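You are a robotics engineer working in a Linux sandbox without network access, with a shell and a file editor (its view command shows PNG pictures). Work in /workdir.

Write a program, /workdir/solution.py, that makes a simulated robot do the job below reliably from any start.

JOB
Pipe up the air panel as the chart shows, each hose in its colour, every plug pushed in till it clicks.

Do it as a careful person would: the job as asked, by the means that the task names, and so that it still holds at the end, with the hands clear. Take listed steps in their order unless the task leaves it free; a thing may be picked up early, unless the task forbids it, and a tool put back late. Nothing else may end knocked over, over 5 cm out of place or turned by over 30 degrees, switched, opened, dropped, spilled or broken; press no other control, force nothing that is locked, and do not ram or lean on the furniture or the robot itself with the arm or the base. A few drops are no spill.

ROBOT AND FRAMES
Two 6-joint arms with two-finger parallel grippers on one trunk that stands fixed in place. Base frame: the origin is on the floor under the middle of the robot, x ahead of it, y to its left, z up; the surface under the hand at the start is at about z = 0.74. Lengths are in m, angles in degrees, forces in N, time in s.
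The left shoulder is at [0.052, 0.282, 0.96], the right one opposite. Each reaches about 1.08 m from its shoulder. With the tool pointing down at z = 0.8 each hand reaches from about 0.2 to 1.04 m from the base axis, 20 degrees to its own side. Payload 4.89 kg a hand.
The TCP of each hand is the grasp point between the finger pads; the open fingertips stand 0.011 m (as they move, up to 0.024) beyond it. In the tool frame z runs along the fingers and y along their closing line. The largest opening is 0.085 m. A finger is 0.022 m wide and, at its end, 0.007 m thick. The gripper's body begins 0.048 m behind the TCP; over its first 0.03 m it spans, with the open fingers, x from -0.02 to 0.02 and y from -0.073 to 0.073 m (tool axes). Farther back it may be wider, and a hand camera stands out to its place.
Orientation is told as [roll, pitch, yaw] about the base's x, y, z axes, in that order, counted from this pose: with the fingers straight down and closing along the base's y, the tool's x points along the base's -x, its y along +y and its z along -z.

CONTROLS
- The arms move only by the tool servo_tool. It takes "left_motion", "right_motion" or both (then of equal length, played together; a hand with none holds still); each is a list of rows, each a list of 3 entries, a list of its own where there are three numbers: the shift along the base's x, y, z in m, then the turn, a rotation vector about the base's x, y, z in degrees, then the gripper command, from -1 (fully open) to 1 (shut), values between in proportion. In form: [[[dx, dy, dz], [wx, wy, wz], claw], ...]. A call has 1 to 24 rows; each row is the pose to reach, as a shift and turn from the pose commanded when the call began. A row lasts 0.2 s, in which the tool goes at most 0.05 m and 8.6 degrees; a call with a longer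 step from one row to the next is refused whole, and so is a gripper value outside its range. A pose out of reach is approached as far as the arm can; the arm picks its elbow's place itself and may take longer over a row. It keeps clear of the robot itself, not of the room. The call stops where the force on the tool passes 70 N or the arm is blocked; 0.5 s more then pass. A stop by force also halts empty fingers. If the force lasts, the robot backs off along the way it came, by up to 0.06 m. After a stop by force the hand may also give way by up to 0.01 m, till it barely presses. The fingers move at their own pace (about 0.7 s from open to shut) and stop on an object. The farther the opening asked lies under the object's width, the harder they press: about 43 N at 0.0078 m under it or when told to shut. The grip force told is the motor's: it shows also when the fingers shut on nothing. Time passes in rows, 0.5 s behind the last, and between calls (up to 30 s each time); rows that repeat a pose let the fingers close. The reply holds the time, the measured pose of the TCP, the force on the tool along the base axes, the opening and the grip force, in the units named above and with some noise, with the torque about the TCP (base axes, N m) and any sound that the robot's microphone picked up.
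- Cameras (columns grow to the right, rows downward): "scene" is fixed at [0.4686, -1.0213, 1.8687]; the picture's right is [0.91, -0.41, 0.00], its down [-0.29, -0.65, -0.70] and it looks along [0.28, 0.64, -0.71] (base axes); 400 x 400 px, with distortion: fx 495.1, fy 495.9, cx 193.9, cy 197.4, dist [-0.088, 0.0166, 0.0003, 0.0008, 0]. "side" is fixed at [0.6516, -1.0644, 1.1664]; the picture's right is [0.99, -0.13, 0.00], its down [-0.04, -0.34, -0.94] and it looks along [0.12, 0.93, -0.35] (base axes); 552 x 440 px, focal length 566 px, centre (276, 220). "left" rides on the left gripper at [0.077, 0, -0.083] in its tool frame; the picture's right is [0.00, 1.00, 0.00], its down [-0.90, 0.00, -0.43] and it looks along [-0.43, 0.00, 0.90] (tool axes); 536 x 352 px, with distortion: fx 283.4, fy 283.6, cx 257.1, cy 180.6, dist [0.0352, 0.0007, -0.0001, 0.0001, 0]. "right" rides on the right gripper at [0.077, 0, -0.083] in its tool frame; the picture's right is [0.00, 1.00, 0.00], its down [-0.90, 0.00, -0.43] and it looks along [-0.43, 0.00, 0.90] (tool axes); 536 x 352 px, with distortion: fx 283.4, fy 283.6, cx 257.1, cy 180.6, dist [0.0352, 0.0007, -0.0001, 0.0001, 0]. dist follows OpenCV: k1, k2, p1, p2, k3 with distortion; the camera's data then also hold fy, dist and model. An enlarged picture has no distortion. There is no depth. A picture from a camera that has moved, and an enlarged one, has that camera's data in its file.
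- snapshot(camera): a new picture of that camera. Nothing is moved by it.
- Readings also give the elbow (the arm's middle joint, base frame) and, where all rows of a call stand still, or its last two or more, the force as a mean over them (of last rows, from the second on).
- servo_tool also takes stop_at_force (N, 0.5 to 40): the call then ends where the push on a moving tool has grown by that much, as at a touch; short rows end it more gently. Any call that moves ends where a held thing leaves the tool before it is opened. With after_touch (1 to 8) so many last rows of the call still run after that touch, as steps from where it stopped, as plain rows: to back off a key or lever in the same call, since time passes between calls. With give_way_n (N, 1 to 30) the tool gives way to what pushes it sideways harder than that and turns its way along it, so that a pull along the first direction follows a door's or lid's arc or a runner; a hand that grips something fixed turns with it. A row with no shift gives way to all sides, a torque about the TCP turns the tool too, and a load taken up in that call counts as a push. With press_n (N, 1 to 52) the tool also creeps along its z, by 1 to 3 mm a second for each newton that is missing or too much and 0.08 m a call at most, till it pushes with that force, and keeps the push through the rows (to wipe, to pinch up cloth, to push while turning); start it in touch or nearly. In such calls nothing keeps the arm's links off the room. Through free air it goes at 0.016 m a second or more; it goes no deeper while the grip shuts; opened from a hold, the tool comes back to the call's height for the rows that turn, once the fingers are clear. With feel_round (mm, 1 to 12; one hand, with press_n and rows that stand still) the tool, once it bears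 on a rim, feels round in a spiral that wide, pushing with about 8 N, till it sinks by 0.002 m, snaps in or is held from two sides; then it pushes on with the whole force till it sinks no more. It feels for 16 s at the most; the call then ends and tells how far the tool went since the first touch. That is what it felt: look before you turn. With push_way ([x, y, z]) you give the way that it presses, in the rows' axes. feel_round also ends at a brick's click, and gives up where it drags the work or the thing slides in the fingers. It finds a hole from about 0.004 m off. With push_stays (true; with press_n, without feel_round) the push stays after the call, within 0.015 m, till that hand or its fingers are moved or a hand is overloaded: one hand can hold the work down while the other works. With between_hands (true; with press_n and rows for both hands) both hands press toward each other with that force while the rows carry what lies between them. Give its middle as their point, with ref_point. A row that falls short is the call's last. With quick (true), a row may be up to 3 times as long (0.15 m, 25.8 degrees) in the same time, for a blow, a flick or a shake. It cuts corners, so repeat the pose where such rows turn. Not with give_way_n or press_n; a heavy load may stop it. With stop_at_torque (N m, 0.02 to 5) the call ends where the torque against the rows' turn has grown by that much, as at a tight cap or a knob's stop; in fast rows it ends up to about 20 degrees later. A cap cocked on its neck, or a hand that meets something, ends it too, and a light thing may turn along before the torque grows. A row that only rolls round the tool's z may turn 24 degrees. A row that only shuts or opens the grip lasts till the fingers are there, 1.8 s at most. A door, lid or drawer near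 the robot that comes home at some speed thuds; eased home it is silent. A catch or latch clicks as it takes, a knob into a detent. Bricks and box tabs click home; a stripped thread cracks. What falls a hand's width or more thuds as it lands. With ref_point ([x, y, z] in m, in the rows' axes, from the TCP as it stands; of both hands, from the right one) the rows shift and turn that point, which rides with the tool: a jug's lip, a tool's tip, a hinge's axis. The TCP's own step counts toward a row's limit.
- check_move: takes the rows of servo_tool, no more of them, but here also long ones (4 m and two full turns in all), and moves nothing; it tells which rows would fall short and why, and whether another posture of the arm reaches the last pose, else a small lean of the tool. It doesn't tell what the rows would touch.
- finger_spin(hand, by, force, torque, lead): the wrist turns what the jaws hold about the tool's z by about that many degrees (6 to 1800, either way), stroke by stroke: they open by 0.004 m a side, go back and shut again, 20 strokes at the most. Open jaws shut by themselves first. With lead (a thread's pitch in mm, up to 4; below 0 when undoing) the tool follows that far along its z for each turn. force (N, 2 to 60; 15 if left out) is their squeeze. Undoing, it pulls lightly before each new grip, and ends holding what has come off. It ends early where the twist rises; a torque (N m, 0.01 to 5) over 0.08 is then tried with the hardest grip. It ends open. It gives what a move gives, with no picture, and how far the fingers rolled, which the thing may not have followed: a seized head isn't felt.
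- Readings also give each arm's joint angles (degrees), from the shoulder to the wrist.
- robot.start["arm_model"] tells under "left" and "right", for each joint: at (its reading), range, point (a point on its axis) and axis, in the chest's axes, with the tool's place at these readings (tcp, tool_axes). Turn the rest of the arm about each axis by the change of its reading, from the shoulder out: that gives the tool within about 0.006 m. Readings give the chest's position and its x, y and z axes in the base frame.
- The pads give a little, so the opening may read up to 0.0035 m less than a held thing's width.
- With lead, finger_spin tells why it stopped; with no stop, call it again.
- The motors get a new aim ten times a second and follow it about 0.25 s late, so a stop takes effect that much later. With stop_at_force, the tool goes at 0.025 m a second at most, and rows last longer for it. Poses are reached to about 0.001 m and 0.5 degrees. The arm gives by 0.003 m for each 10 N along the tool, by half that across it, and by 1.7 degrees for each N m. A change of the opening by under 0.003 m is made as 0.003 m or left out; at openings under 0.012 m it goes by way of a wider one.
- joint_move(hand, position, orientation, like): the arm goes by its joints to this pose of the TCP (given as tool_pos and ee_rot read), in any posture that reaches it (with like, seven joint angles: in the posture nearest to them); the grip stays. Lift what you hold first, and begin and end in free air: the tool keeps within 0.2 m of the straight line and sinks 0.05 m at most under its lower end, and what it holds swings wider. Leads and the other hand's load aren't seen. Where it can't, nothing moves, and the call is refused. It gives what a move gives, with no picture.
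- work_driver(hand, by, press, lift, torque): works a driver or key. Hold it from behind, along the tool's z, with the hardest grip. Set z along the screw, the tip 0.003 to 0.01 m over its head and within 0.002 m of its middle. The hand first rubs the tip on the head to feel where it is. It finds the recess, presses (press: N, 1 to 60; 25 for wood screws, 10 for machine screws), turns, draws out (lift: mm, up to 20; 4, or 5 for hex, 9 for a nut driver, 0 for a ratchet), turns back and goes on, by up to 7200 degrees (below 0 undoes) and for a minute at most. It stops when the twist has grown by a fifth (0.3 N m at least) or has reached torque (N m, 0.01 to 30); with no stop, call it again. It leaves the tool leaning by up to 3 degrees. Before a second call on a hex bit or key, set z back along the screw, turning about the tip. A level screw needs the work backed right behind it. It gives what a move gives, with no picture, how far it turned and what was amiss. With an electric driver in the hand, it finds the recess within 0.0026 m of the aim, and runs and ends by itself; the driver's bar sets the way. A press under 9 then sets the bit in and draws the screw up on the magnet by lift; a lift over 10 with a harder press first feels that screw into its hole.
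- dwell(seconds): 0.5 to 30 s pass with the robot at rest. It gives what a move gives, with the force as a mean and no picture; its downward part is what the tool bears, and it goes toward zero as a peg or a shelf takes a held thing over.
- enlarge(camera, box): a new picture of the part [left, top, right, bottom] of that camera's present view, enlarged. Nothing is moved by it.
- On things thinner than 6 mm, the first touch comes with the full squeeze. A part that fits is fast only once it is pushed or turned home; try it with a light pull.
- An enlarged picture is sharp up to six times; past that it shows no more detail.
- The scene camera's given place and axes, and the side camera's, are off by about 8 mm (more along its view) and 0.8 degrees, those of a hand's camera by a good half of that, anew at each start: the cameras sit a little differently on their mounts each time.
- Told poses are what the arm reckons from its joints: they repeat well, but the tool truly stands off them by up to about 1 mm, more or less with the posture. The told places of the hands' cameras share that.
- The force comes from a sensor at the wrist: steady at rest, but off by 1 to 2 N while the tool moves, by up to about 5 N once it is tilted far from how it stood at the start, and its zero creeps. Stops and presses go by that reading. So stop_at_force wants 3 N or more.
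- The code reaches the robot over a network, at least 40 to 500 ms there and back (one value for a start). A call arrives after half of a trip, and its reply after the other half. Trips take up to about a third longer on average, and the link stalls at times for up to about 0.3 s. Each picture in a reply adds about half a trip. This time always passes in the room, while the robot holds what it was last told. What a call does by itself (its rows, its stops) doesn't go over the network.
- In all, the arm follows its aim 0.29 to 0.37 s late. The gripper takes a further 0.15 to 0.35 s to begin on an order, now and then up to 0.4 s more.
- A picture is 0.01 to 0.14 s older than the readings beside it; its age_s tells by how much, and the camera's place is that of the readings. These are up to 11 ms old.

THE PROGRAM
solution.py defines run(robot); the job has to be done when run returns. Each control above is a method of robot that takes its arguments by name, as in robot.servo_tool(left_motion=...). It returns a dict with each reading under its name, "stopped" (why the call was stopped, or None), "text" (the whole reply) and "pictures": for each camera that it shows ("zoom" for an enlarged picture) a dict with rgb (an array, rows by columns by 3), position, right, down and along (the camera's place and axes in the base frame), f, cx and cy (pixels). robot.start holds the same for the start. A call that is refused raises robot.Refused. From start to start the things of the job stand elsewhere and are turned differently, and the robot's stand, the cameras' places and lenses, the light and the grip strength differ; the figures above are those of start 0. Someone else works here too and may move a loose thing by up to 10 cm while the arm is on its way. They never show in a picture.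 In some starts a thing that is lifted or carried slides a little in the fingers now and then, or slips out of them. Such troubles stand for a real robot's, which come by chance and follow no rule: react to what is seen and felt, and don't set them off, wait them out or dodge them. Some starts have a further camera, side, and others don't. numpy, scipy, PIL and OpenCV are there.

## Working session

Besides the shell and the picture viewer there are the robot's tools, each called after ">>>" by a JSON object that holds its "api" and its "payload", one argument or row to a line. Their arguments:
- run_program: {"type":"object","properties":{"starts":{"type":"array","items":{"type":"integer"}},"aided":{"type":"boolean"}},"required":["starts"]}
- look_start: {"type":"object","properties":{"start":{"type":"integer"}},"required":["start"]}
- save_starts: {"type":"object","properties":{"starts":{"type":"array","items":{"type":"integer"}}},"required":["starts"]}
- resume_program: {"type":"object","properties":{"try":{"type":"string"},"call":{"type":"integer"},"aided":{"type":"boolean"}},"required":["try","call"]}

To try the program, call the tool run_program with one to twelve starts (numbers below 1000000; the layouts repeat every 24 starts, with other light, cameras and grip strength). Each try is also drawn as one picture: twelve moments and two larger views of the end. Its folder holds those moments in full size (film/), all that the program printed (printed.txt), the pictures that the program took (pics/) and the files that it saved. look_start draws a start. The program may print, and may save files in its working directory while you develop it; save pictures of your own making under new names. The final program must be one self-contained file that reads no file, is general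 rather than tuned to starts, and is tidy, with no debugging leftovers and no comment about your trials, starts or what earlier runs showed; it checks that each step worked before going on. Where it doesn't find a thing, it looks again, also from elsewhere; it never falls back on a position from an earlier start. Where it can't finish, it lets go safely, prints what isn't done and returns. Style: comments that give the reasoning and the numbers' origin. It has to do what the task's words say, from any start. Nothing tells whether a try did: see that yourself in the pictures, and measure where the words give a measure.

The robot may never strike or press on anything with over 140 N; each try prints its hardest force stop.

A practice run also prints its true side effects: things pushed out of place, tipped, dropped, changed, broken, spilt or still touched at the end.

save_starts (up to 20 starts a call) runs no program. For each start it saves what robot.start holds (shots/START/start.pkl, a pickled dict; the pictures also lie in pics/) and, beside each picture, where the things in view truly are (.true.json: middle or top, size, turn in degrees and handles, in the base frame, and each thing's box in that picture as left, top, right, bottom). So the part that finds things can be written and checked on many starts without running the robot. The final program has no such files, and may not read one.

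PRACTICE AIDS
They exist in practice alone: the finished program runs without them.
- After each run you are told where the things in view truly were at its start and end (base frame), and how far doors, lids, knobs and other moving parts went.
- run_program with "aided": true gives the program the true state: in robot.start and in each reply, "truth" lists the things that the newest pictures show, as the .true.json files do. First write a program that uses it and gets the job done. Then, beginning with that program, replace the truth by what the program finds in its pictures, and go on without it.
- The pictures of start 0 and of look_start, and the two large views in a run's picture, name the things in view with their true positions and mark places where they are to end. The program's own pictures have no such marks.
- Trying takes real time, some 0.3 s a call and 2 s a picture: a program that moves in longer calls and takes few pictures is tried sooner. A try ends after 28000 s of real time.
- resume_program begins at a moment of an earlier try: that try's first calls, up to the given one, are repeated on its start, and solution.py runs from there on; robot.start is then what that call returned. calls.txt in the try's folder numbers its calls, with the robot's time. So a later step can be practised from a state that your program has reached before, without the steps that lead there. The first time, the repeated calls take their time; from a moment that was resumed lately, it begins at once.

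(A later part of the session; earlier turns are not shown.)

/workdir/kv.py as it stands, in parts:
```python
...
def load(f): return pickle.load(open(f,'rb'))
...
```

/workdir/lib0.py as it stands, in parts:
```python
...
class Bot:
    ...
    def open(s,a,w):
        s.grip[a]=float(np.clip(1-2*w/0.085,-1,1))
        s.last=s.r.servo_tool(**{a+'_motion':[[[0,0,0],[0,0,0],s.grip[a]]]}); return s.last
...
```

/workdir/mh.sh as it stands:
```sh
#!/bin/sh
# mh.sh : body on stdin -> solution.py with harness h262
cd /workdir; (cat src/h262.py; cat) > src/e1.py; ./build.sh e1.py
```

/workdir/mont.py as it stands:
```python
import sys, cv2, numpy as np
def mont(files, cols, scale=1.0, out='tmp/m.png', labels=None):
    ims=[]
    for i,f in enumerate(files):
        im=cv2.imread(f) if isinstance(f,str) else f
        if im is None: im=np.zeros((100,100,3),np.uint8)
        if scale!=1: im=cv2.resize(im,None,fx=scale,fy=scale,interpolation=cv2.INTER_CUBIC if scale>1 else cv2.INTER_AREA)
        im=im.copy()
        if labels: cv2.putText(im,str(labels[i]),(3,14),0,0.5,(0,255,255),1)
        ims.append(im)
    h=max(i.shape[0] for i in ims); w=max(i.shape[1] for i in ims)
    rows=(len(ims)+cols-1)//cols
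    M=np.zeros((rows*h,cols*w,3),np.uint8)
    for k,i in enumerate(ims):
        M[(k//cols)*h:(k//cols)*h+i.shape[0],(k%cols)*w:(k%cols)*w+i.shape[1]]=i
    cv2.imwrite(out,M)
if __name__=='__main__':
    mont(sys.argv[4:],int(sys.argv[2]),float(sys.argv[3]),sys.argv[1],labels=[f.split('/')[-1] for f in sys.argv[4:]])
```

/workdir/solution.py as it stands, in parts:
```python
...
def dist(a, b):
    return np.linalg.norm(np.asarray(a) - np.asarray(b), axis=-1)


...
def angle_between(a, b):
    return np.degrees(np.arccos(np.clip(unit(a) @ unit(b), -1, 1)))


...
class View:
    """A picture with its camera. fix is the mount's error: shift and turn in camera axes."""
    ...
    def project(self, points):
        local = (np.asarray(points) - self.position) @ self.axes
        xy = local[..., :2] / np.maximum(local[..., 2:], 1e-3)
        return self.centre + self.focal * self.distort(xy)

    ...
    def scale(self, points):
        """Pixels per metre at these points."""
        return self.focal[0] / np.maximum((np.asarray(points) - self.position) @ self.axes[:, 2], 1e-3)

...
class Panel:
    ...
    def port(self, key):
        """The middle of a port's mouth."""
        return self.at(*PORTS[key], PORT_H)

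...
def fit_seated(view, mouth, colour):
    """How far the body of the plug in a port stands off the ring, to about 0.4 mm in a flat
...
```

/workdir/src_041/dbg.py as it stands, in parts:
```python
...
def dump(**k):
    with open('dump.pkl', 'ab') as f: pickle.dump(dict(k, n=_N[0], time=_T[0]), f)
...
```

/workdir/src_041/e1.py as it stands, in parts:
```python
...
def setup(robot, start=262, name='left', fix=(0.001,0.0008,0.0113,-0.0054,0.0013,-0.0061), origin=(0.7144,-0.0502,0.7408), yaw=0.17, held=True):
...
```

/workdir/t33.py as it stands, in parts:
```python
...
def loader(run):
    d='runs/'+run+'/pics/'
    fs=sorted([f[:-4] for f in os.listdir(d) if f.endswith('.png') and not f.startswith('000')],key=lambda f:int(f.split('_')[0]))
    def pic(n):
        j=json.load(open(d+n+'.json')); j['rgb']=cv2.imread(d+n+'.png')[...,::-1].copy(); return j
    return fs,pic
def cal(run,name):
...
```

```bash
cd /workdir && cat src/p2.py | tail -n +331; cat src/h262.py
```

```text
    is the right way round. The hose leaves the ferrule straight and may bend away soon after."""
    def shown(sign):
        fans = [plug.at([[sign * d, k * (d - 0.016), 0] for k in np.linspace(-0.3, 0.3, 7)])
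                for d in (0.025, 0.027, 0.029, 0.032, 0.036, 0.040)]
        return sample(view.loose(plug.colour), view.project(fans)).max(1).mean()

    return shown(-1) - shown(1)


def pinpoint(views, guess, sight):
    """The whole pose of a loose plug from two close views, or None if it doesn't show.

    guess took it to lie flat on the bench, so it may be anywhere up the line of sight.
    """
    steps = np.arange(-0.024, 0.025, 0.002)
    aside = np.array([[x, y, 0] for x in steps for y in steps])
    rises = np.arange(-0.008, 0.08, 0.002)
    tries = guess.centre + aside[:, None] + np.outer(rises, sight / sight[2])
    # Under this blur a body's middle keeps 0.8 of its colour and a hose 0.3.
    fill = np.min([sample(cv2.GaussianBlur(view.mask(guess.colour).astype(np.float32), (0, 0),
                                           0.005 * view.scale(guess.centre)), view.project(tries))
                   for view in views], axis=0)
    best = (fill - 2 * np.linalg.norm(aside, axis=1)[:, None]).argmax()
    if fill.flat[best] < 0.5:
        return None
    flat = Plug.lying(guess.colour, tries.reshape(-1, 3)[best], azimuth_of(guess.axis))
    spread = np.array([0.01, 0.01, 0.01, 12, 25, 30])
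    fits = [fit_outline(views, flat.nudged([0, 0, 0, 0, pitch, 0]), spread, 0.006)
            for pitch in (0, 30, -30, 60, -60)]
    plug, miss = fit_outline(views, min(fits, key=lambda fit: fit[1])[0], spread, 0.003)
    behind = np.mean([hose_behind(view, plug) for view in views])
    note('pinpoint', plug.centre, round(azimuth_of(plug.axis)), round(plug.pitch(), 1), 'miss', round(miss * 1000, 2), 'behind', round(behind, 2), 'fill', round(fill.flat[best], 2))  #DBG
    if miss > 0.0011:
        return None
    return plug.flipped() if behind < -0.1 else plug


def match_edges(view, pieces, placed, mean, cover, spread):
    """The numbers that lay a model's edges on the picture's, the share of the edges that then
    show, and a score to compare searches by.

    pieces are straight edges; placed(points, tries) puts the model's points into the room, once
    for each row of numbers. The search starts from a normal cloud (mean, cover) and holds the
    numbers to about spread from 0. Neighbouring edges are only a millimetre apart, so the cloud
    is drawn together round its best rows, rather than one guess pulled to the nearest edges.
    """
    # The square root lifts edges in the shade to the strength of those in the sun.
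    image = np.sqrt(view.rgb.astype(np.float32) + 10)
    spots = (pieces[:, :1] + np.linspace(0, 1, 7)[:, None] * (pieces[:, 1:] - pieces[:, :1])).reshape(-1, 3)
    first = placed(spots, mean[None])[0]
    scale = np.mean(view.scale(first))
    drawn = view.project(first).reshape(len(pieces), 7, 2)
    across = unit(drawn[:, -1] - drawn[:, 0]) @ [[0, 1], [-1, 0]]

    def strength(slopes, tries, aside=0.0):
        pixels = view.project(placed(spots, tries)).reshape(-1, *drawn.shape) + aside * across[:, None]
        rise = sum(sample(slope, pixels).mean(2) * across[:, [k]] for k, slope in enumerate(slopes))
        return np.linalg.norm(rise, axis=2) * max(1, 0.00013 * scale)

    dice = np.random.default_rng(0)
    for blur in np.geomspace(0.00025, 0.00009, 20):
        slopes = np.gradient(cv2.GaussianBlur(image, (0, 0), max(0.7, blur * scale)), axis=(1, 0))
        tries = dice.multivariate_normal(mean, cover, 700, method="eigh")
        score = 4 * np.log1p(strength(slopes, tries) / 0.06).sum(1) - 0.5 * ((tries / spread) ** 2).sum(1)
        steps = tries[np.argsort(-score)[:40]] - mean
        mean, cover = mean + steps.mean(0), 0.15 * cover + 0.85 * steps.T @ steps / len(steps)
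    beside = max(2.5, 0.0004 * scale)
    before, on, after = (strength(slopes, mean[None], d)[0] for d in (-beside, 0, beside))
    return mean, np.mean(on > 0.02 + 1.1 * np.maximum(before, after)), score.max()


def fit_edges(view, plug, prior, spread, held, slack=0.0005):
    """Refine a plug that is right to about slack across the line of sight; returns it with
    match_edges' share and score."""
    def placed(points, tries):
        spin = Rotation.from_rotvec(tries[:, 3:], degrees=True).as_matrix()
        return prior.at(points @ spin.transpose(0, 2, 1) + tries[:, None, :3])

    mean = np.array([plug.centre - prior.centre, turn_between(prior.axes, plug.axes)]) @ prior.axes
    # An outline leaves the distance, the roll and the pitch open, and fixes the rest well.
    sight = np.concatenate([unit(plug.centre - view.position) @ prior.axes, np.zeros(3)])
    cover = np.diag([slack, slack, slack, 5, 5, 1.5]) ** 2 + np.outer(sight, sight) * 0.002**2
    change, *quality = match_edges(view, plug.edges(view.position, held), placed, mean.ravel(), cover, spread)
    return prior.nudged(change), *quality


def fit_held(view, prior):
    """The plug between the pads, near prior, and the share of its edges that show.

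    It may have slid or swung in the pads' plane, so the search starts from its outline at
    several pitches. In deep shade the outline may be lost, so it starts from prior as well.
    """
    spread = np.array([0.005, 0.002, 0.003, 8, 10, 1.5])
    closing = unit(view.axes[:, 0])
    fits = [fit_edges(view, prior, prior, spread, True, 0.001)]
    for swings in ((0, 11, -11), (24, -24, 38, -38)):
        for swing in swings:
            first = Plug(prior.colour, prior.centre, turn(closing, swing) @ prior.axes)
            outline, miss = fit_outline([view], first, spread * [1, 1, 1, 0.1, 0.1, 0.5], 0.010)
            if miss < np.inf:
                fits.append(fit_edges(view, outline, prior, spread, True))
        plug, share, _ = max(fits, key=lambda fit: fit[2])
        if share > 0.65 and angle_between(plug.axis, prior.axis) < 14:
            break
    # Shut fingers with nothing between them have enough straight edges to pass for half a plug.
    coloured = np.sum(view.tint(plug.colour) * covered(view, plug.at(plug.CORNERS)))
    return plug, share * (coloured > 0.12 * np.sum(covered(view, plug.at(plug.CORNERS))))


def ring_edges(view, mouth):
    """The edges of a port's ring that show, from the middle of its mouth: those on the camera's
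    side, and those that a plug in it would hide."""
    toward = unit((view.position - mouth) * [1, 1, 0])
    rim = circle(16) @ np.stack([toward, np.cross(UP, toward), UP]) * RING_R / np.cos(np.pi / 16) ** 0.67
    top = np.stack([rim, np.roll(rim, -1, 0)], 1)
    near = top.mean(1) @ toward > 0.3 * RING_R
    flanks = [sign * RING_R * np.cross(UP, toward) - np.outer(span, UP)
              for sign in (1, -1) for span in ((0.0003, RING_H / 2), (RING_H / 2, RING_H - 0.0003))]
    return np.concatenate([top[near], top[near] - UP * RING_H, flanks]), top[~near]


def fit_ring(view, guess):
    """The middle of a port's mouth from close by, and the share of the ring's edges that show.

    The ring's size in the picture gives its distance, as the plug's gives the plug's, so what
    error is left in the camera's place is the same for both and drops out.
    """
    shift, share, _ = match_edges(view, np.concatenate(ring_edges(view, guess)),
                                  lambda points, tries: guess + points + tries[:, None],
                                  np.zeros(3), np.eye(3) * 0.0012**2, np.full(3, 0.0012))
    return guess + shift, share


def fit_seated(view, mouth, colour):
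    """How far the body of the plug in a port stands off the ring, to about 0.4 mm in a flat
    view; infinite if no plug of this colour shows there. Ring and plug are fitted as one, so the
    camera's error drops out."""
    def placed(points, tries):
        # The numbers are the shift of both, then the plug's lift and its roll.
        spin = Rotation.from_rotvec(np.radians(tries[:, [4]]) * UP).as_matrix()
        moved = points @ spin.transpose(0, 2, 1) + tries[:, None, [3]] * UP
        return mouth + tries[:, None, :3] + np.where(points[:, [2]] > 1e-6, moved, points)

    # A hose behind the port fills a third of the body's width at the most.
    aside = unit(np.cross(view.position - mouth, UP))
    body = [mouth + z * UP + y * aside for z in np.linspace(0.011, 0.022, 6)
            for y in (-0.005, -0.002, 0.002, 0.005)]
    if np.mean(sample(view.tint(colour), view.project(body)) > 0.25) < 0.6:
        return np.inf
    fits = []
    for roll, lift in [(roll, lift) for roll in (0, 20, 40) for lift in (0, 0.003)] + [(15, 0.007)]:
        plug = Plug(colour, (BODY_HALF + 1e-5) * UP, frame(level(roll), -UP))
        pieces = plug.at(plug.edges(view.position - mouth, held=False))
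        pieces = np.concatenate([pieces[pieces[:, :, 2].min(1) > 0], ring_edges(view, mouth)[0]])
        numbers, _, score = match_edges(view, pieces, placed, np.array([0, 0, 0, lift, 0]),
                                        np.diag([0.0008, 0.0008, 0.0008, 0.001, 7]) ** 2,
                                        np.array([0.001, 0.001, 0.001, 0.005, 15]))
        fits.append((score / len(pieces), numbers[3]))
    return max(fits)[1]


def find_lying(view, panel):
    """The plugs that lie in view, each with its doubt (0 to 9), and points of the loose hoses
    by colour."""
    rim = view.size * np.array([[a, b] for a in (0, 0.5, 1) for b in (0, 0.5, 1)])
    rim = view.at_height(rim, panel.bench)
    low, high = np.clip([rim.min(0), rim.max(0)], view.position - 0.45, view.position + 0.45)
    x, y = np.meshgrid(np.arange(low[0], high[0], 0.001), np.arange(low[1], high[1], 0.001), indexing="ij")
    grid = np.stack([x, y, x], -1)
    grid[..., 2] = panel.floor(grid) + BODY_FLAT
    pixels = view.project(grid)
    # On this millimetre plan a body fills 22 by 12 cells, and its colour ends short of 38 by 22.
    cells = np.mgrid[-24:25, -24:25]
    templates = {}
    for azimuth in range(0, 180, 15):
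        along, aside = (np.abs(np.tensordot(level(a)[:2], cells, 1)) for a in (azimuth, azimuth + 90))
        parts = [(along < 11) & (aside < 6), (along < 12) & (aside > 10.5) & (aside < 14),
                 (along > 17.5) & (along < 21) & (aside < 7)]
        templates[azimuth] = sum(w * part / part.sum() for w, part in zip((1, -0.6, -0.6), parts))
    plugs, hoses = [], {}
    for colour in HUES:
        plan = sample(view.mask(colour).astype(np.float32), pixels)
        hoses[colour] = grid[::2, ::2][plan[::2, ::2] > 0.5] - UP * (BODY_FLAT - HOSE_R)
        scores = np.array([cv2.filter2D(plan, -1, t, borderType=cv2.BORDER_CONSTANT)
                           for t in templates.values()])
        score = cv2.GaussianBlur(scores.max(0), (0, 0), 1.5)
        for i, j in np.argwhere((score > 0.5) & (score == cv2.dilate(score, np.ones((19, 19))))):
            # Mottled furniture of nearly this colour has patches of any shape, but no grey round them.
            ground = np.median(sample(view.tint(colour), view.project(grid[i, j] + 0.028 * circle(48))))
            if ground > 0.27 or abs(panel.local(grid[i, j])[1]) > BENCH_HALF:
                continue
            plug = Plug.lying(colour, grid[i, j], list(templates)[scores[:, i, j].argmax()])
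            plug, miss = fit_outline([view], plug, [0.004, 0.004, 0.001, 3, 2, 15], 0.004)
            if miss > 0.002 or not view.shows(plug.at(plug.CORNERS)).all():
                continue
            behind = hose_behind(view, plug)
            plug = plug.flipped() if behind < 0 else plug
            # A plug in plain view scores over 0.9, a bend of hose near the camera up to 0.7.
            plug.doubt = 20 * max(0.85 - score[i, j], 0) + 2 * (abs(behind) < 0.2 or miss > 0.0013)
            plug.score = score[i, j]  #DBG
            if all(dist(plug.centre, other.centre) > 0.008 for other in plugs):
                plugs.append(plug)
    return plugs, hoses


def joined(view, colour, start, end):
    """Whether a hose runs from one point to the other. Gaps as long as a ferrule are bridged."""
    reach = int(0.007 * view.scale(start)) * 2 + 1
    strokes = cv2.dilate((view.tint(colour) > 0.28).astype(np.uint8),
                         cv2.getStructuringElement(cv2.MORPH_ELLIPSE, (reach, reach)))
    labels = cv2.connectedComponents(strokes)[1]
    near = [set(labels[covered(view, point + 0.001 * circle(4), 0.006)]) - {0} for point in (start, end)]
    return bool(near[0] & near[1])


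def trace_hose(views, colour, start, step):
    """Follow a hose that leaves start upward through views from three places. Returns points a
    step apart, as far as it is plainly seen.

    Many guesses grow side by side, and those that lie on its colour in all the views and bend
    least live on. So it is followed behind things and across itself. Its tightest bend, under
    the weight of a hanging plug, has a radius of about 0.015.
    """
    images = [cv2.GaussianBlur(view.tint(colour), (0, 0), 0.0012 * view.scale(start)) for view in views]
    dice = np.random.default_rng(0)
    paths, ways, totals, shown = start[None, None], UP[None], np.zeros(1), np.ones((1, 1))
    for _ in range(int(HOSE_LEN / step)):
        parents = np.repeat(np.arange(len(paths)), 30000 // len(paths))
        bent = unit(ways[parents] + dice.normal(0, step / 0.015, (len(parents), 3)))
        points = paths[parents, -1] + step * bent
        tints = np.array([sample(image, view.project(points)) for image, view in zip(images, views)])
        # Doubling back along itself must not pay.
        tints *= dist(paths[parents, :-2], points[:, None]).min(1, initial=1) > step
        totals = totals[parents] + np.log(tints + 0.06).mean(0) - 0.5 * dist(bent, ways[parents]) ** 2
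        order = np.argsort(-totals)
        # One guess to each 2 mm cell keeps them from all being the same.
        kept = order[np.sort(np.unique((points[order] / 0.002).round(), axis=0, return_index=True)[1])[:1000]]
        paths = np.concatenate([paths[parents[kept]], points[kept, None]], 1)
        shown = np.column_stack([shown[parents[kept]], tints.min(0)[kept] > 0.2])
        ways, totals = bent[kept], totals[kept]
    # It counts as lost where four points running are not seen.
    lost = np.append(np.convolve(shown[0], np.ones(4), "valid") == 0, True).argmax()
    note('trace', ''.join('#' if s else '.' for s in shown[0]), lost)  #DBG
    return paths[0, :lost + 1]


def hide_fixed(view, panel, chart, filled):
    """Mark where colour in the picture belongs to the chart, the panel or a seated plug."""
    def hide(colour, points):
        if view.shows(points, -30).any():
            view.hidden[colour] = view.hidden[colour] | covered(view, points, 0.002)

    if chart:
        view.hidden = dict.fromkeys(HUES, covered(view, chart.outline(), 0.003))
    for key in PORTS:
        rim = panel.port(key) + RING_R * circle(8)
        hide("blue", np.concatenate([rim, rim - RING_H * UP]))
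        if key in filled:
            hide(filled[key], np.concatenate([rim, rim + 2 * BODY_HALF * UP]))
    for box in BRIGHT_FIXTURES:
        corners = itertools.product(box[:2], box[2:4], (0.012, box[4]))
        hide("orange", np.array([panel.at(*corner) for corner in corners]))
    return view

import time
def setup(robot, start=262, name='left', fix=(0.001,0.0008,0.0113,-0.0054,0.0013,-0.0061), origin=(0.7144,-0.0502,0.7408), yaw=0.17, held=True):
    now = robot.start
    first = pickle.load(open(f'/workdir/shots/{start}/start.pkl', 'rb'))
    class R:
        def __getattr__(self, n): return first if n == 'start' else getattr(robot, n)
    room = Room()
    f = Fitter(Arm(R(), name), room)
    f.arm.reading = now; f.arm.aim = f.arm.pose(); f.arm.opening = 0 if f.arm.width() < 0.017 else f.arm.width()
    f.arm.fix = np.array(fix)
    room.panel = f.panel = Panel(origin, yaw)
    if name == 'left':
        for c, ks in (('blue', ('P', 'AIR')), ('green', ('A', 'OUT')), ('orange', ('B', 'IN'))):
            for k in ks: room.filled[(-1, k)] = c
    if held:
        model = Plug.lying('blue', UP, 0)
        f.held = model.carried(Grasp(model, 0, 0, -45, 0, 0).pose, HOME)
    return f
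def ends(robot, f, colour='blue', cam='side'):
    t = robot.snapshot(camera=cam)['truth']
    P = [x for x in t if x['name'] == colour + ' plug' and x['centre'][1] * f.side > -0.02 and dist(x['centre'], f.arm.pose()[0]) > 0.05]
    return [(f.panel.local(x['centre']).round(3).tolist(), x['yaw'], x['tilt']) for x in P]
```

```bash
cd /workdir && ls runs/041_start490 && wc -l runs/041_start490/calls.txt && grep -n "snap\b\|click" runs/041_start490/calls.txt | head -30; head -c 1500 runs/041_start490/calls.txt; ls runs/041_start490/pics | wc -l
```

```text
calls.txt
film
film.png
pics
printed.txt
solution.py
358 runs/041_start490/calls.txt
1 2.3 s servo_tool
2 3.9 s servo_tool
3 4.0 s snapshot
4 7.4 s servo_tool
5 7.5 s enlarge
6 12.8 s servo_tool
7 12.9 s enlarge
8 16.1 s servo_tool
9 16.2 s enlarge
10 17.6 s servo_tool
11 17.8 s enlarge
12 21.2 s servo_tool
13 21.3 s snapshot
14 24.2 s servo_tool
15 24.4 s enlarge
16 27.8 s servo_tool
17 27.9 s enlarge
18 33.0 s servo_tool
19 33.1 s enlarge
20 34.5 s servo_tool
21 34.6 s enlarge
22 37.1 s servo_tool
23 38.0 s servo_tool
24 39.4 s servo_tool
25 41.2 s servo_tool
26 42.1 s servo_tool
27 42.2 s enlarge
28 46.6 s servo_tool
29 50.4 s servo_tool
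30 54.0 s servo_tool
31 56.1 s dwell
32 61.0 s servo_tool
33 62.0 s servo_tool
34 62.1 s enlarge
35 63.8 s enlarge
36 65.1 s servo_tool
37 66.4 s servo_tool
38 67.7 s servo_tool
39 69.4 s servo_tool
40 70.8 s servo_tool
41 70.9 s enlarge
42 77.3 s servo_tool
43 77.5 s enlarge
44 82.0 s servo_tool
45 82.2 s enlarge
46 83.6 s servo_tool
47 83.7 s enlarge
48 86.0 s servo_tool
49 86.9 s servo_tool
50 88.3 s servo_tool
51 89.7 s servo_tool
52 90.6 s servo_tool
53 90.7 s enlarge
54 96.3 s servo_tool
55 100.5 s servo_tool
56 101.8 s servo_tool
57 101.9 s enlarge
58 103.5 s enlarge
59 104.8 s servo_tool
60 106.1 s servo_tool
61 123.7 s servo_tool
62 124.8 s servo_tool
63 126.6 s servo_tool
64 127.9 s servo_tool
65 128.1 s enlarge
66 135.1 s servo_tool
67 135.2 s enlarge
68 139.5 s servo_tool
69 139.7 s enlarge
70 140.9 s servo_tool
71 141.0 s enlarge
72 143.5 s servo_tool
73 144.4 s servo_tool
74 145.8 s servo_tool
75 147.1 s serv232
```

```bash
cd /workdir && cat > t37.py <<'E'
import sys,importlib.util,numpy as np,cv2
from t33 import loader,cal
from mont import mont
sp=importlib.util.spec_from_file_location('N','solution.py'); N=importlib.util.module_from_spec(sp); sp.loader.exec_module(N)
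run,name=sys.argv[1:3]
fs,pic=loader(run)
fix,panel=cal(run,name)
calls=[l.split() for l in open(f'runs/{run}/calls.txt')]
pc=[c for c in calls if c[3] in('enlarge','snapshot')]
side=1 if name=='left' else -1
col={'P':'blue','AIR':'blue','A':'green','OUT':'green','B':'orange','IN':'orange'}
for f,c in zip(fs,pc):
    v=N.View(pic(f),fix)
    # which port is centred?
    for k in N.PORTS:
        m=panel.port(k)+N.BODY_HALF*N.UP
        d=N.dist(v.project(m),v.size/2)
        if d<60 and N.angle_between(m-v.position,-N.UP)>55 and N.dist(m,v.position)<0.4:
            print(f,c[0],c[1],k,round(d),round(N.dist(m,v.position),3),round(N.angle_between(m-v.position,-N.UP)), round(v.scale(m)[()]*0.001,2))
E
python3 t37.py 041_start490 right; sed -n 66,135p runs/041_start490/calls.txt | paste - - - - -
```

```text
051_zoom 41 70.9 (-1, 'P') 9 0.191 69 5.87
072_zoom 57 101.9 (-1, 'OUT') 45 0.258 81 2.9
081_zoom 65 128.1 (-1, 'AIR') 8 0.188 71 5.83
112_zoom 91 177.4 (-1, 'A') 7 0.191 70 5.87
130_zoom 106 205.5 (1, 'OUT') 30 0.307 82 2.46
141_zoom 116 233.8 (-1, 'OUT') 9 0.184 70 5.83
144_zoom 118 242.0 (-1, 'OUT') 9 0.317 66 5.49
173_zoom 144 291.8 (-1, 'B') 7 0.188 74 5.88
197_zoom 166 328.6 (-1, 'IN') 8 0.19 73 5.77
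241_zoom 206 403.6 (1, 'P') 48 0.19 70 5.95
268_zoom 231 444.5 (1, 'AIR') 49 0.192 73 5.96
295_zoom 257 494.9 (1, 'A') 47 0.193 72 5.91
311_zoom 272 524.1 (-1, 'OUT') 57 0.303 82 2.59
320_zoom 280 535.0 (1, 'OUT') 49 0.189 68 6.07
351_zoom 309 589.7 (1, 'B') 49 0.191 71 5.87
367_zoom 324 617.1 (1, 'OUT') 30 0.268 82 2.86
374_zoom 331 626.1 (1, 'IN') 42 0.189 68 6.08
377_zoom 334 637.5 (-1, 'P') 8 0.202 66 5.85
379_zoom 336 642.4 (-1, 'AIR') 6 0.202 66 5.86
381_zoom 338 647.6 (-1, 'A') 7 0.202 66 5.9
384_zoom 340 652.5 (-1, 'OUT') 9 0.317 66 5.53
386_zoom 342 657.6 (-1, 'B') 8 0.201 66 5.85
388_zoom 344 662.8 (-1, 'IN') 9 0.317 66 5.48
391_zoom 347 673.3 (1, 'P') 49 0.202 66 5.93
393_zoom 349 677.9 (1, 'AIR') 45 0.202 66 5.94
395_zoom 351 682.9 (1, 'A') 51 0.202 66 5.91
398_zoom 353 687.7 (1, 'OUT') 49 0.318 65 5.53
400_zoom 355 693.0 (1, 'B') 48 0.203 66 5.9
402_zoom 357 697.9 (1, 'IN') 47 0.319 66 5.45
66 135.1 s servo_tool	67 135.2 s enlarge	68 139.5 s servo_tool	69 139.7 s enlarge	70 140.9 s servo_tool
71 141.0 s enlarge	72 143.5 s servo_tool	73 144.4 s servo_tool	74 145.8 s servo_tool	75 147.1 s servo_tool
76 148.1 s servo_tool	77 148.4 s enlarge	78 153.1 s servo_tool	79 156.9 s servo_tool	80 160.6 s servo_tool
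81 162.8 s dwell	82 167.3 s servo_tool	83 168.3 s servo_tool	84 168.4 s enlarge	85 170.1 s enlarge
86 171.4 s servo_tool	87 172.7 s servo_tool	88 174.0 s servo_tool	89 175.8 s servo_tool	90 177.2 s servo_tool
91 177.4 s enlarge	92 183.7 s servo_tool	93 183.8 s enlarge	94 188.4 s servo_tool	95 188.5 s enlarge
96 190.1 s servo_tool	97 190.2 s enlarge	98 192.3 s servo_tool	99 193.2 s servo_tool	100 194.6 s servo_tool
101 196.1 s servo_tool	102 197.1 s servo_tool	103 197.2 s enlarge	104 204.1 s servo_tool	105 205.4 s servo_tool
106 205.5 s enlarge	107 207.2 s enlarge	108 208.5 s servo_tool	109 209.9 s servo_tool	110 227.5 s servo_tool
111 228.4 s servo_tool	112 229.6 s servo_tool	113 230.5 s servo_tool	114 232.3 s servo_tool	115 233.6 s servo_tool
116 233.8 s enlarge	117 241.9 s servo_tool	118 242.0 s enlarge	119 248.9 s servo_tool	120 249.1 s enlarge
121 253.0 s servo_tool	122 253.2 s enlarge	123 254.6 s servo_tool	124 254.7 s enlarge	125 257.0 s servo_tool
126 257.9 s servo_tool	127 259.3 s servo_tool	128 261.1 s servo_tool	129 262.0 s servo_tool	130 262.1 s enlarge
131 268.2 s servo_tool	132 271.9 s servo_tool	133 275.5 s servo_tool	134 277.6 s dwell	135 282.0 s servo_tool
```

```bash
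cd /workdir && cat > t38.py <<'E'
import sys,importlib.util,numpy as np,cv2
from t33 import loader,cal
from mont import mont
sp=importlib.util.spec_from_file_location('N','solution.py'); N=importlib.util.module_from_spec(sp); sp.loader.exec_module(N)
run='041_start490'
fs,pic=loader(run)
fix,panel=cal(run,'right')
ims=[];L=[]
for f,k,c in (('141_zoom','OUT','green'),('144_zoom','OUT','green'),('384_zoom','OUT','green'),('388_zoom','IN','orange')):
    v=N.View(pic(f),fix)
    l=N.fit_seated(v,panel.port((-1,k)),c)
    print(f,l)
    ims.append(v.rgb[:,100:440,::-1]);L.append(f'{f} {l*1000:.2f}')
mont(ims,2,1.8,labels=L)
E
python3 t38.py
```

```text
141_zoom 0.0020174480367521454
144_zoom 0.0011648295981036858
384_zoom 0.0011564479038059091
388_zoom 0.00031210314161563533
```

View /workdir/tmp/m.png

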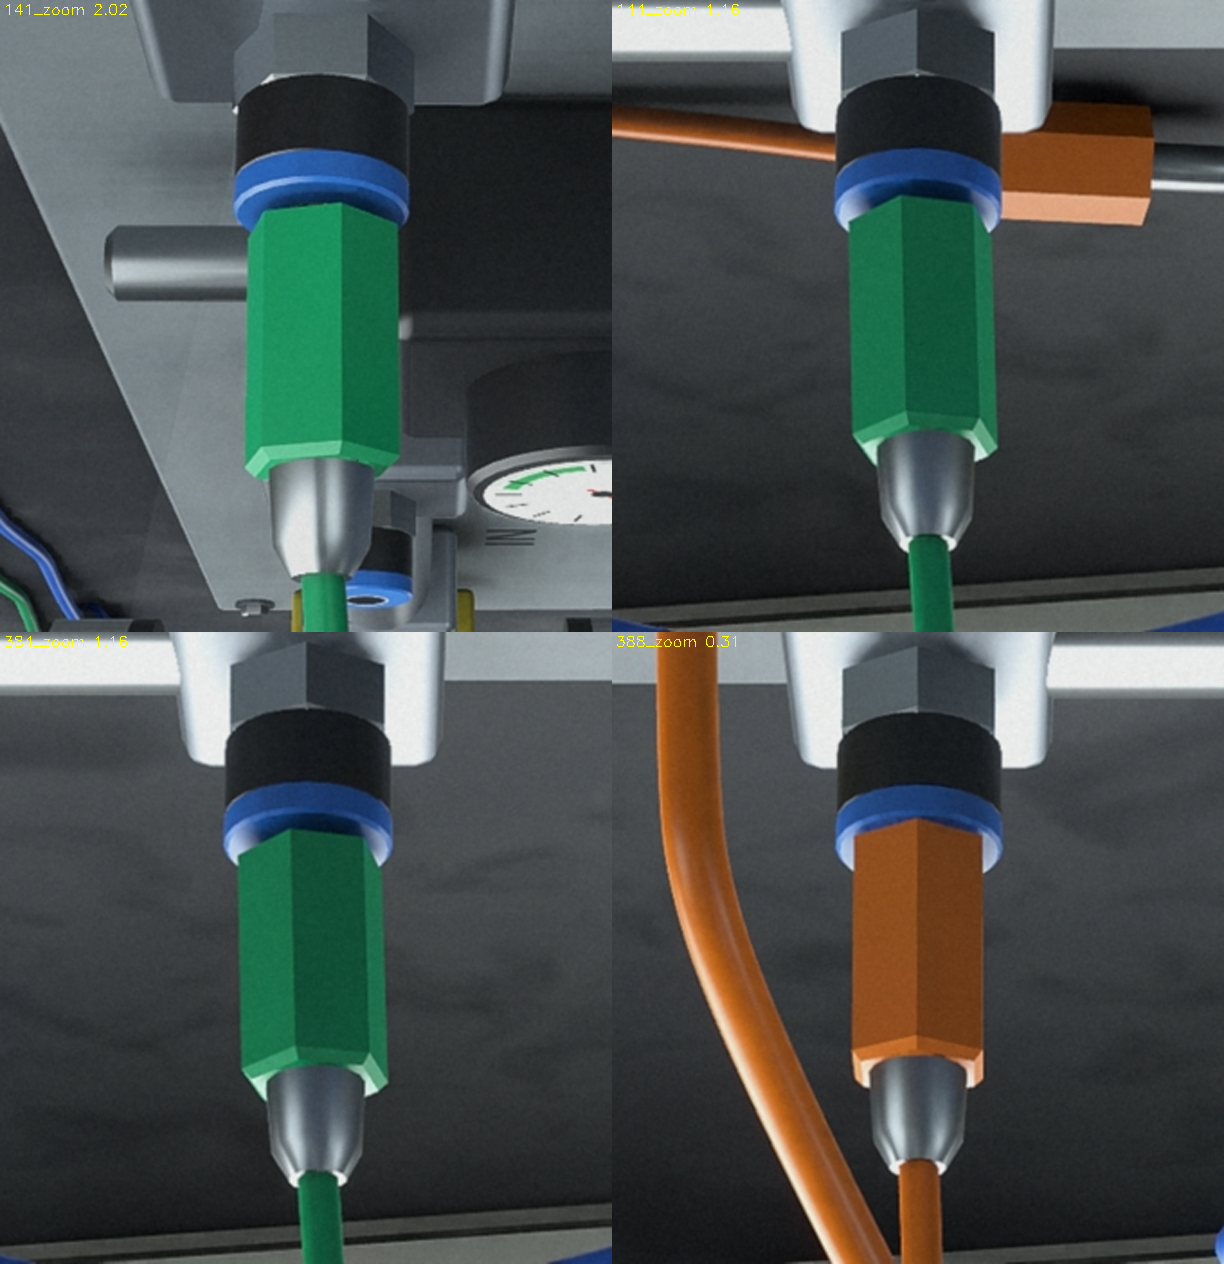

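```bash
cd /workdir && nproc && cat > t39.py <<'E'
import sys,os,importlib.util,numpy as np,cv2,pickle
os.environ['OMP_NUM_THREADS']='1'
from t33 import loader,cal
from multiprocessing import Pool
sp=importlib.util.spec_from_file_location('N','final_041.py'); N=importlib.util.module_from_spec(sp); sp.loader.exec_module(N)
col={'P':'blue','AIR':'blue','A':'green','OUT':'green','B':'orange','IN':'orange'}
def one(run):
    cv2.setNumThreads(1)
    fs,pic=loader(run); out=[]
    C={}
    for name in('right','left'):
        try: C[name]=cal(run,name)
        except Exception as e: print(run,name,e)
    import json
    for f in fs:
        j=json.load(open(f'runs/{run}/pics/{f}.json'))
        if j['f']<1000: continue
        P=None
        for name,(fix,panel) in C.items():
            j['rgb']=np.zeros((352,536,3),np.uint8)
            v=N.View(j,fix)
            for k in N.PORTS:
                if k[0]!=(1 if name=='left' else -1): continue
                m=panel.port(k)+N.BODY_HALF*N.UP
                d=N.dist(v.project(m),v.size/2)
                if d<30 and 55<N.angle_between(m-v.position,-N.UP)<78 and N.dist(m,v.position)<0.4 and 5200<v.scale(m)<6300:
                    P=pic(f); v=N.View(P,fix)
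                    l=N.fit_seated(v,panel.port(k),col[k[1]])
                    out.append(dict(run=run,f=f,key=k,lift=l,dist=N.dist(m,v.position),fix=fix,mouth=panel.port(k),colour=col[k[1]]))
    return out
if __name__=='__main__':
    runs=sorted(r for r in os.listdir('runs') if r[:3] in('025','026','041'))
    with Pool(os.cpu_count()) as p: R=sum(p.map(one,runs,1),[])
    pickle.dump(R,open('tmp/seats.pkl','wb'))
    for lo,hi in((0,.25),(.25,.4)):
        L=np.array([r['lift'] for r in R if lo<r['dist']<=hi])*1000
        print(len(L),np.isinf(L).sum(),np.histogram(L[np.isfinite(L)],np.arange(-1.4,3,.2))[0])
    for r in R:
        if abs(r['lift'])>0.0007: print(r['run'],r['f'],r['key'],round(r['dist'],2),round(r['lift']*1000,2))
E
time timeout 560 python3 t39.py
```

```text
2
real	9m20.014s
user	0m0.376s
sys	0m0.018s
```

```bash
cd /workdir && pkill -f t39.py; sed -i 's/with Pool(os.cpu_count()) as p: R=sum(p.map(one,runs,1),\[\])/R=[]\n    for r in runs: R+=one(r); print(r,len(R),flush=True); pickle.dump(R,open("tmp\/seats.pkl","wb"))/' t39.py && (OPENBLAS_NUM_THREADS=1 nohup python3 t39.py > tmp/t39.log 2>&1 &) ; sleep 90; cat tmp/t39.log
```

```text
025_start240 24
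```

>>> {"api": "save_starts", "payload": {
  "starts": [490,487,496]
}}

```text
shots/490: start.pkl, pics/000_scene.true.json, pics/000_right.true.json, pics/000_left.true.json, pics/000_side.true.json
shots/487: start.pkl, pics/000_scene.true.json, pics/000_right.true.json, pics/000_left.true.json, pics/000_side.true.json
shots/496: start.pkl, pics/000_scene.true.json, pics/000_right.true.json, pics/000_left.true.json, pics/000_side.true.json
```

```bash
cd /workdir && cat > solution.py <<'E'
def run(robot):
    print(robot.start['text'][:1500])
    r=robot.enlarge(camera='right',box=[200,120,330,206])
    print([t for t in r.get('truth',[]) if 'green' in t['name']])
E
```

```text
(no output)
```

>>> {"api": "resume_program", "payload": {
  "try": "041_start490",
  "call": 113,
  "aided": true
}}

```text
start 490: the program ran to its end; ended at 231 s after 1 calls; force stops 0; side effects: tube green gate a is still touched; tube blue gate is still touched; tube green gate is still touched; picture: runs/043_start490/film.png
truly, at the start (base frame, m): blue air hose middle [0.872, 0.184, 0.743]; blue plug middle [0.881, 0.016, 0.746], turned -169.0 degrees; blue plug middle [0.863, 0.351, 0.746], turned -168.0 degrees; green air hose middle [0.888, 0.252, 0.743]; green plug middle [0.893, 0.084, 0.746], turned -171.0 degrees; green plug middle [0.883, 0.42, 0.746], turned -172.0 degrees; orange air hose middle [0.969, 0.174, 0.743]; orange plug middle [0.94, 0.008, 0.746], turned 180.0 degrees; orange plug middle [0.999, 0.339, 0.746], turned 179.0 degrees; blue air hose middle [0.896, -0.207, 0.743]; blue plug middle [0.892, -0.039, 0.746], turned -170.0 degrees; blue plug middle [0.901, -0.375, 0.746], turned -169.0 degrees; green air hose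 middle [0.922, -0.274, 0.743]; green plug middle [0.919, -0.106, 0.746], turned -167.0 degrees; green plug middle [0.925, -0.442, 0.746], turned -169.0 degrees; orange air hose middle [0.834, -0.23, 0.743]
truly, at the end (base frame, m): blue air hose middle [0.872, 0.184, 0.743]; blue plug middle [0.881, 0.016, 0.746], turned -169.0 degrees; blue plug middle [0.863, 0.351, 0.746], turned -168.0 degrees; green air hose middle [0.888, 0.252, 0.743]; green plug middle [0.893, 0.084, 0.746], turned -171.0 degrees; green plug middle [0.883, 0.42, 0.746], turned -172.0 degrees; orange air hose middle [0.969, 0.174, 0.743]; orange plug middle [0.94, 0.008, 0.746], turned 180.0 degrees; orange plug middle [0.999, 0.339, 0.746], turned 179.0 degrees; blue air hose middle [0.684, -0.096, 0.851]; blue plug middle [0.665, -0.107, 0.8], turned -1.0 degrees; blue plug middle [0.665, -0.023, 0.8], turned -133.0 degrees; green air hose middle [0.729, -0.101, 0.864]; green plug middle [0.77, -0.085, 0.802], turned 164.0 degrees; green plug middle [0.665, -0.15, 0.8], turned 180.0 degrees; orange air hose middle [0.834, -0.23, 0.743]
time: 230.5
left_tool_pos: [0.4499, 0.5498, 1.1]
left_ee_rot: [-0.1, 0.1, 0.1]
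left_force: [-0.2, -0.5, -0.1]
left_ft_torque: [0.07, -0.02, 0.01]
left_width: 0.0851
left_finger_force: 0.1
left_joint angles: [-37.4, -13.8, 0.0, 108.2, 94.3, 90.0, -37.3]
left_elbow: [-0.016, 0.3531, 1.3729]
right_tool_pos: [0.7697, -0.1012, 0.8147]
right_ee_rot: [-1.5, -45.1, 92.0]
right_force: [9.7, -2.5, 22.3]
right_ft_torque: [0.27, -0.22, 0.07]
right_width: 0.0144
right_finger_force: 26.5
right_joint angles: [1.1, 48.4, 0.0, 82.9, 132.4, 44.9, -89.9]
right_elbow: [0.3781, -0.4068, 1.242]
right joints allow a turn about the tool's z of: [260.0, -80.0]
chest position: [-0.0005, 0.0001, 0.96]
chest axes: [[1.0, 0.0, 0.0003], [0.0, 1.0, 0.0], [-0.0003, 0.0, 1.0]]
heard: snap
[{'name': 'green air hose', 'centre': [0.888, 0.252, 0.743], 'corners': [[0.884, 0.394, 0.746], [0.884, 0.394, 0.746], [0.892, 0.11, 0.746], [0.892, 0.11, 0.746]], 'top_z': 0.746}, {'name': 'green plug', 'centre': [0.893, 0.084, 0.746], 'size': [0.013, 0.015, 0.036], 'yaw': -171.0, 'tilt': 90, 'foot_top_z': [0.74, 0.753]}, {'name': 'green plug', 'centre': [0.883, 0.42, 0.746], 'size': [0.013, 0.015, 0.036], 'yaw': -172.0, 'tilt': 90, 'foot_top_z': [0.74, 0.753]}, {'name': 'green air hose', 'centre': [0.729, -0.101, 0.864], 'corners': [[0.751, -0.061, 0.907], [0.665, -0.15, 0.826], [0.665, -0.15, 0.831], [0.77, -0.073, 0.879]], 'top_z': 0.907}, {'name': 'green plug', 'centre': [0.77, -0.085, 0.802], 'size': [0.013, 0.015, 0.036], 'yaw': 164.0, 'tilt': 2, 'foot_top_z': [0.783, 0.82]}, {'name': 'green plug', 'centre': [0.665, -0.15, 0.8], 'size': [0.013, 0.015, 0.036], 'yaw': 180.0, 'tilt': 0, 'foot_top_z': [0.782, 0.818]}]
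```

```bash
cd /workdir && cat tmp/t39.log | tail -3; python3 - <<'E'
from t33 import *
for run in ('041_start490','041_start487','041_start496'):
    for n in('right','left'):
        fix,panel=cal(run,n); print(run,n,'fix=',tuple(fix.round(5).tolist()),', origin=',tuple(panel.origin.round(5).tolist()),', yaw=',round(panel.yaw,3))
E
./mh.sh <<'E'
def run(robot):
    f = setup(robot, 490, 'right', FIX, ORG, YAW, held=False)
E
```

```text
025_start255 193
025_start256 217
025_start257 241
041_start490 right fix= (0.00799, -0.00431, -0.00228, 0.00041, 0.00062, 0.00461) , origin= (0.66625, 0.00034, 0.73886) , yaw= -0.346
041_start490 left fix= (-0.00021, -0.00041, -0.00613, -0.0024, -0.00041, 0.00028) , origin= (0.66474, -0.00202, 0.73865) , yaw= 0.163
041_start487 right fix= (-0.00025, -0.00031, 0.00099, 0.00036, 0.00331, 0.00377) , origin= (0.71607, 0.00104, 0.74009) , yaw= -0.248
041_start487 left fix= (0.00184, -0.00033, 0.00038, -0.00157, -0.0013, -0.00645) , origin= (0.7162, 0.00042, 0.7404) , yaw= 0.12
041_start496 right fix= (0.00622, 0.00535, 0.00476, -0.00281, -0.00745, 0.00375) , origin= (0.66702, -0.09969, 0.74022) , yaw= -0.292
041_start496 left fix= (0.00013, 0.00398, -0.00452, -0.00273, -0.00103, 0.00148) , origin= (0.66714, -0.10068, 0.74059) , yaw= 0.227
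```

```bash
cd /workdir && head -200 runs/041_start487/calls.txt | awk '{printf "%s:%s:%s ", $1,$2,substr($4,1,2)} END{print ""}'; ls runs/041_start487/pics | grep png | sort -n | head -75 | tr '\n' ' '
```

```text
1:2.1:se 2:3.7:se 3:4.1:sn 4:7.9:se 5:8.3:en 6:14.0:se 7:14.3:en 8:18.0:se 9:18.4:en 10:20.2:se 11:20.6:en 12:24.4:se 13:24.8:sn 14:28.1:se 15:28.5:en 16:33.3:se 17:33.7:en 18:35.3:se 19:35.7:en 20:38.1:se 21:39.3:se 22:40.9:se 23:42.8:se 24:43.9:se 25:44.3:en 26:49.3:se 27:53.3:se 28:57.1:se 29:59.5:dw 30:64.7:se 31:65.9:se 32:66.3:en 33:68.2:en 34:69.8:se 35:71.5:se 36:77.8:se 37:79.3:se 38:80.5:se 39:82.6:se 40:84.2:se 41:84.6:en 42:91.1:se 43:91.5:en 44:96.5:se 45:96.8:en 46:98.7:se 47:99.0:en 48:101.1:se 49:102.3:se 50:104.0:se 51:105.6:se 52:106.8:se 53:107.2:en 54:113.2:se 55:117.7:se 56:119.3:se 57:119.7:en 58:121.6:en 59:123.3:se 60:125.0:se 61:142.8:se 62:144.2:se 63:146.2:se 64:147.8:se 65:148.2:en 66:155.7:se 67:156.1:en 68:159.1:se 69:159.4:en 70:163.8:se 71:164.2:en 72:168.7:se 73:169.1:en 74:171.6:se 75:172.0:en 76:177.5:se 77:179.6:se 78:181.3:se 79:182.9:se 80:184.1:se 81:184.5:en 82:190.0:se 83:194.4:se 84:198.8:se 85:201.2:dw 86:206.0:se 87:207.2:se 88:207.6:en 89:209.6:en 90:211.2:se 91:212.9:se 92:230.6:se 93:231.8:se 94:233.2:se 95:234.5:se 96:236.3:se 97:237.5:se 98:237.9:en 99:243.9:se 100:246.0:se 101:247.4:se 102:250.2:se 103:250.6:en 104:252.4:se 105:252.8:en 106:255.3:se 107:255.7:en 108:260.1:se 109:260.5:en 110:263.6:se 111:264.0:en 112:267.4:se 113:267.8:en 114:270.8:se 115:271.1:en 116:275.3:se 117:275.7:en 118:278.3:se 119:278.7:en 120:284.7:se 121:285.1:en 122:288.3:se 123:289.7:se 124:294.0:se 125:294.4:en 126:298.2:se 127:298.6:en 128:302.2:se 129:302.6:en 130:305.5:se 131:305.9:en 132:310.8:se 133:311.2:en 134:314.5:se 135:314.9:en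 136:320.0:se 137:320.4:en 138:324.9:se 139:325.3:en 140:328.0:se 141:328.4:en 142:331.1:se 143:332.5:se 144:335.3:se 145:335.7:en 146:338.6:se 147:339.0:en 148:343.3:se 149:343.7:en 150:347.5:se 151:347.9:en 152:352.0:se 153:352.4:en 154:355.0:se 155:355.4:en 156:360.6:se 157:361.0:en 158:363.4:se 159:364.8:se 160:368.2:se 161:368.6:en 162:371.6:se 163:372.0:en 164:375.6:se 165:376.0:en 166:379.0:se 167:379.4:en 168:384.2:se 169:384.6:en 170:387.0:se 171:387.4:en 172:393.4:se 173:393.8:en 174:398.6:se 175:399.0:en 176:400.8:se 177:401.2:en 178:403.2:se 179:404.8:se 180:407.7:se 181:408.0:en 182:411.9:se 183:412.4:en 184:416.6:se 185:417.0:en 186:419.9:se 187:420.4:en 188:424.4:se 189:424.8:en 190:427.2:se 191:427.6:en 192:433.1:se 193:433.4:en 194:435.6:se 195:437.0:se 196:441.3:se 197:441.7:en 198:445.5:se 199:445.9:en 200:450.2:se 
000_left.png 000_right.png 000_scene.png 000_side.png 003_right.png 006_zoom.png 009_zoom.png 011_zoom.png 014_zoom.png 016_right.png 019_zoom.png 022_zoom.png 024_zoom.png 031_zoom.png 042_zoom.png 043_zoom.png 054_zoom.png 057_zoom.png 060_zoom.png 062_zoom.png 069_zoom.png 075_zoom.png 076_zoom.png 084_zoom.png 087_zoom.png 089_zoom.png 091_zoom.png 094_zoom.png 096_zoom.png 103_zoom.png 112_zoom.png 113_zoom.png 124_zoom.png 130_zoom.png 132_zoom.png 134_zoom.png 137_zoom.png 139_zoom.png 141_zoom.png 143_zoom.png 146_zoom.png 148_zoom.png 150_zoom.png 155_zoom.png 157_zoom.png 159_zoom.png 161_zoom.png 164_zoom.png 166_zoom.png 168_zoom.png 170_zoom.png 173_zoom.png 177_zoom.png 179_zoom.png 181_zoom.png 184_zoom.png 186_zoom.png 188_zoom.png 190_zoom.png 195_zoom.png 197_zoom.png 199_zoom.png 201_zoom.png 203_zoom.png 205_zoom.png 208_zoom.png 210_zoom.png 212_zoom.png 216_zoom.png 218_zoom.png 221_zoom.png 223_zoom.png 225_zoom.png 227_zoom.png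 229_zoom.png 
```

```bash
cd /workdir && python3 - <<'E'
from mont import mont
d='runs/041_start487/pics/'
fs=['089','091','094','096','103','112','113','124','130','132','134','137']
mont([d+f+'_zoom.png' for f in fs],3,0.9,labels=fs)
E
```

```text
(no output)
```

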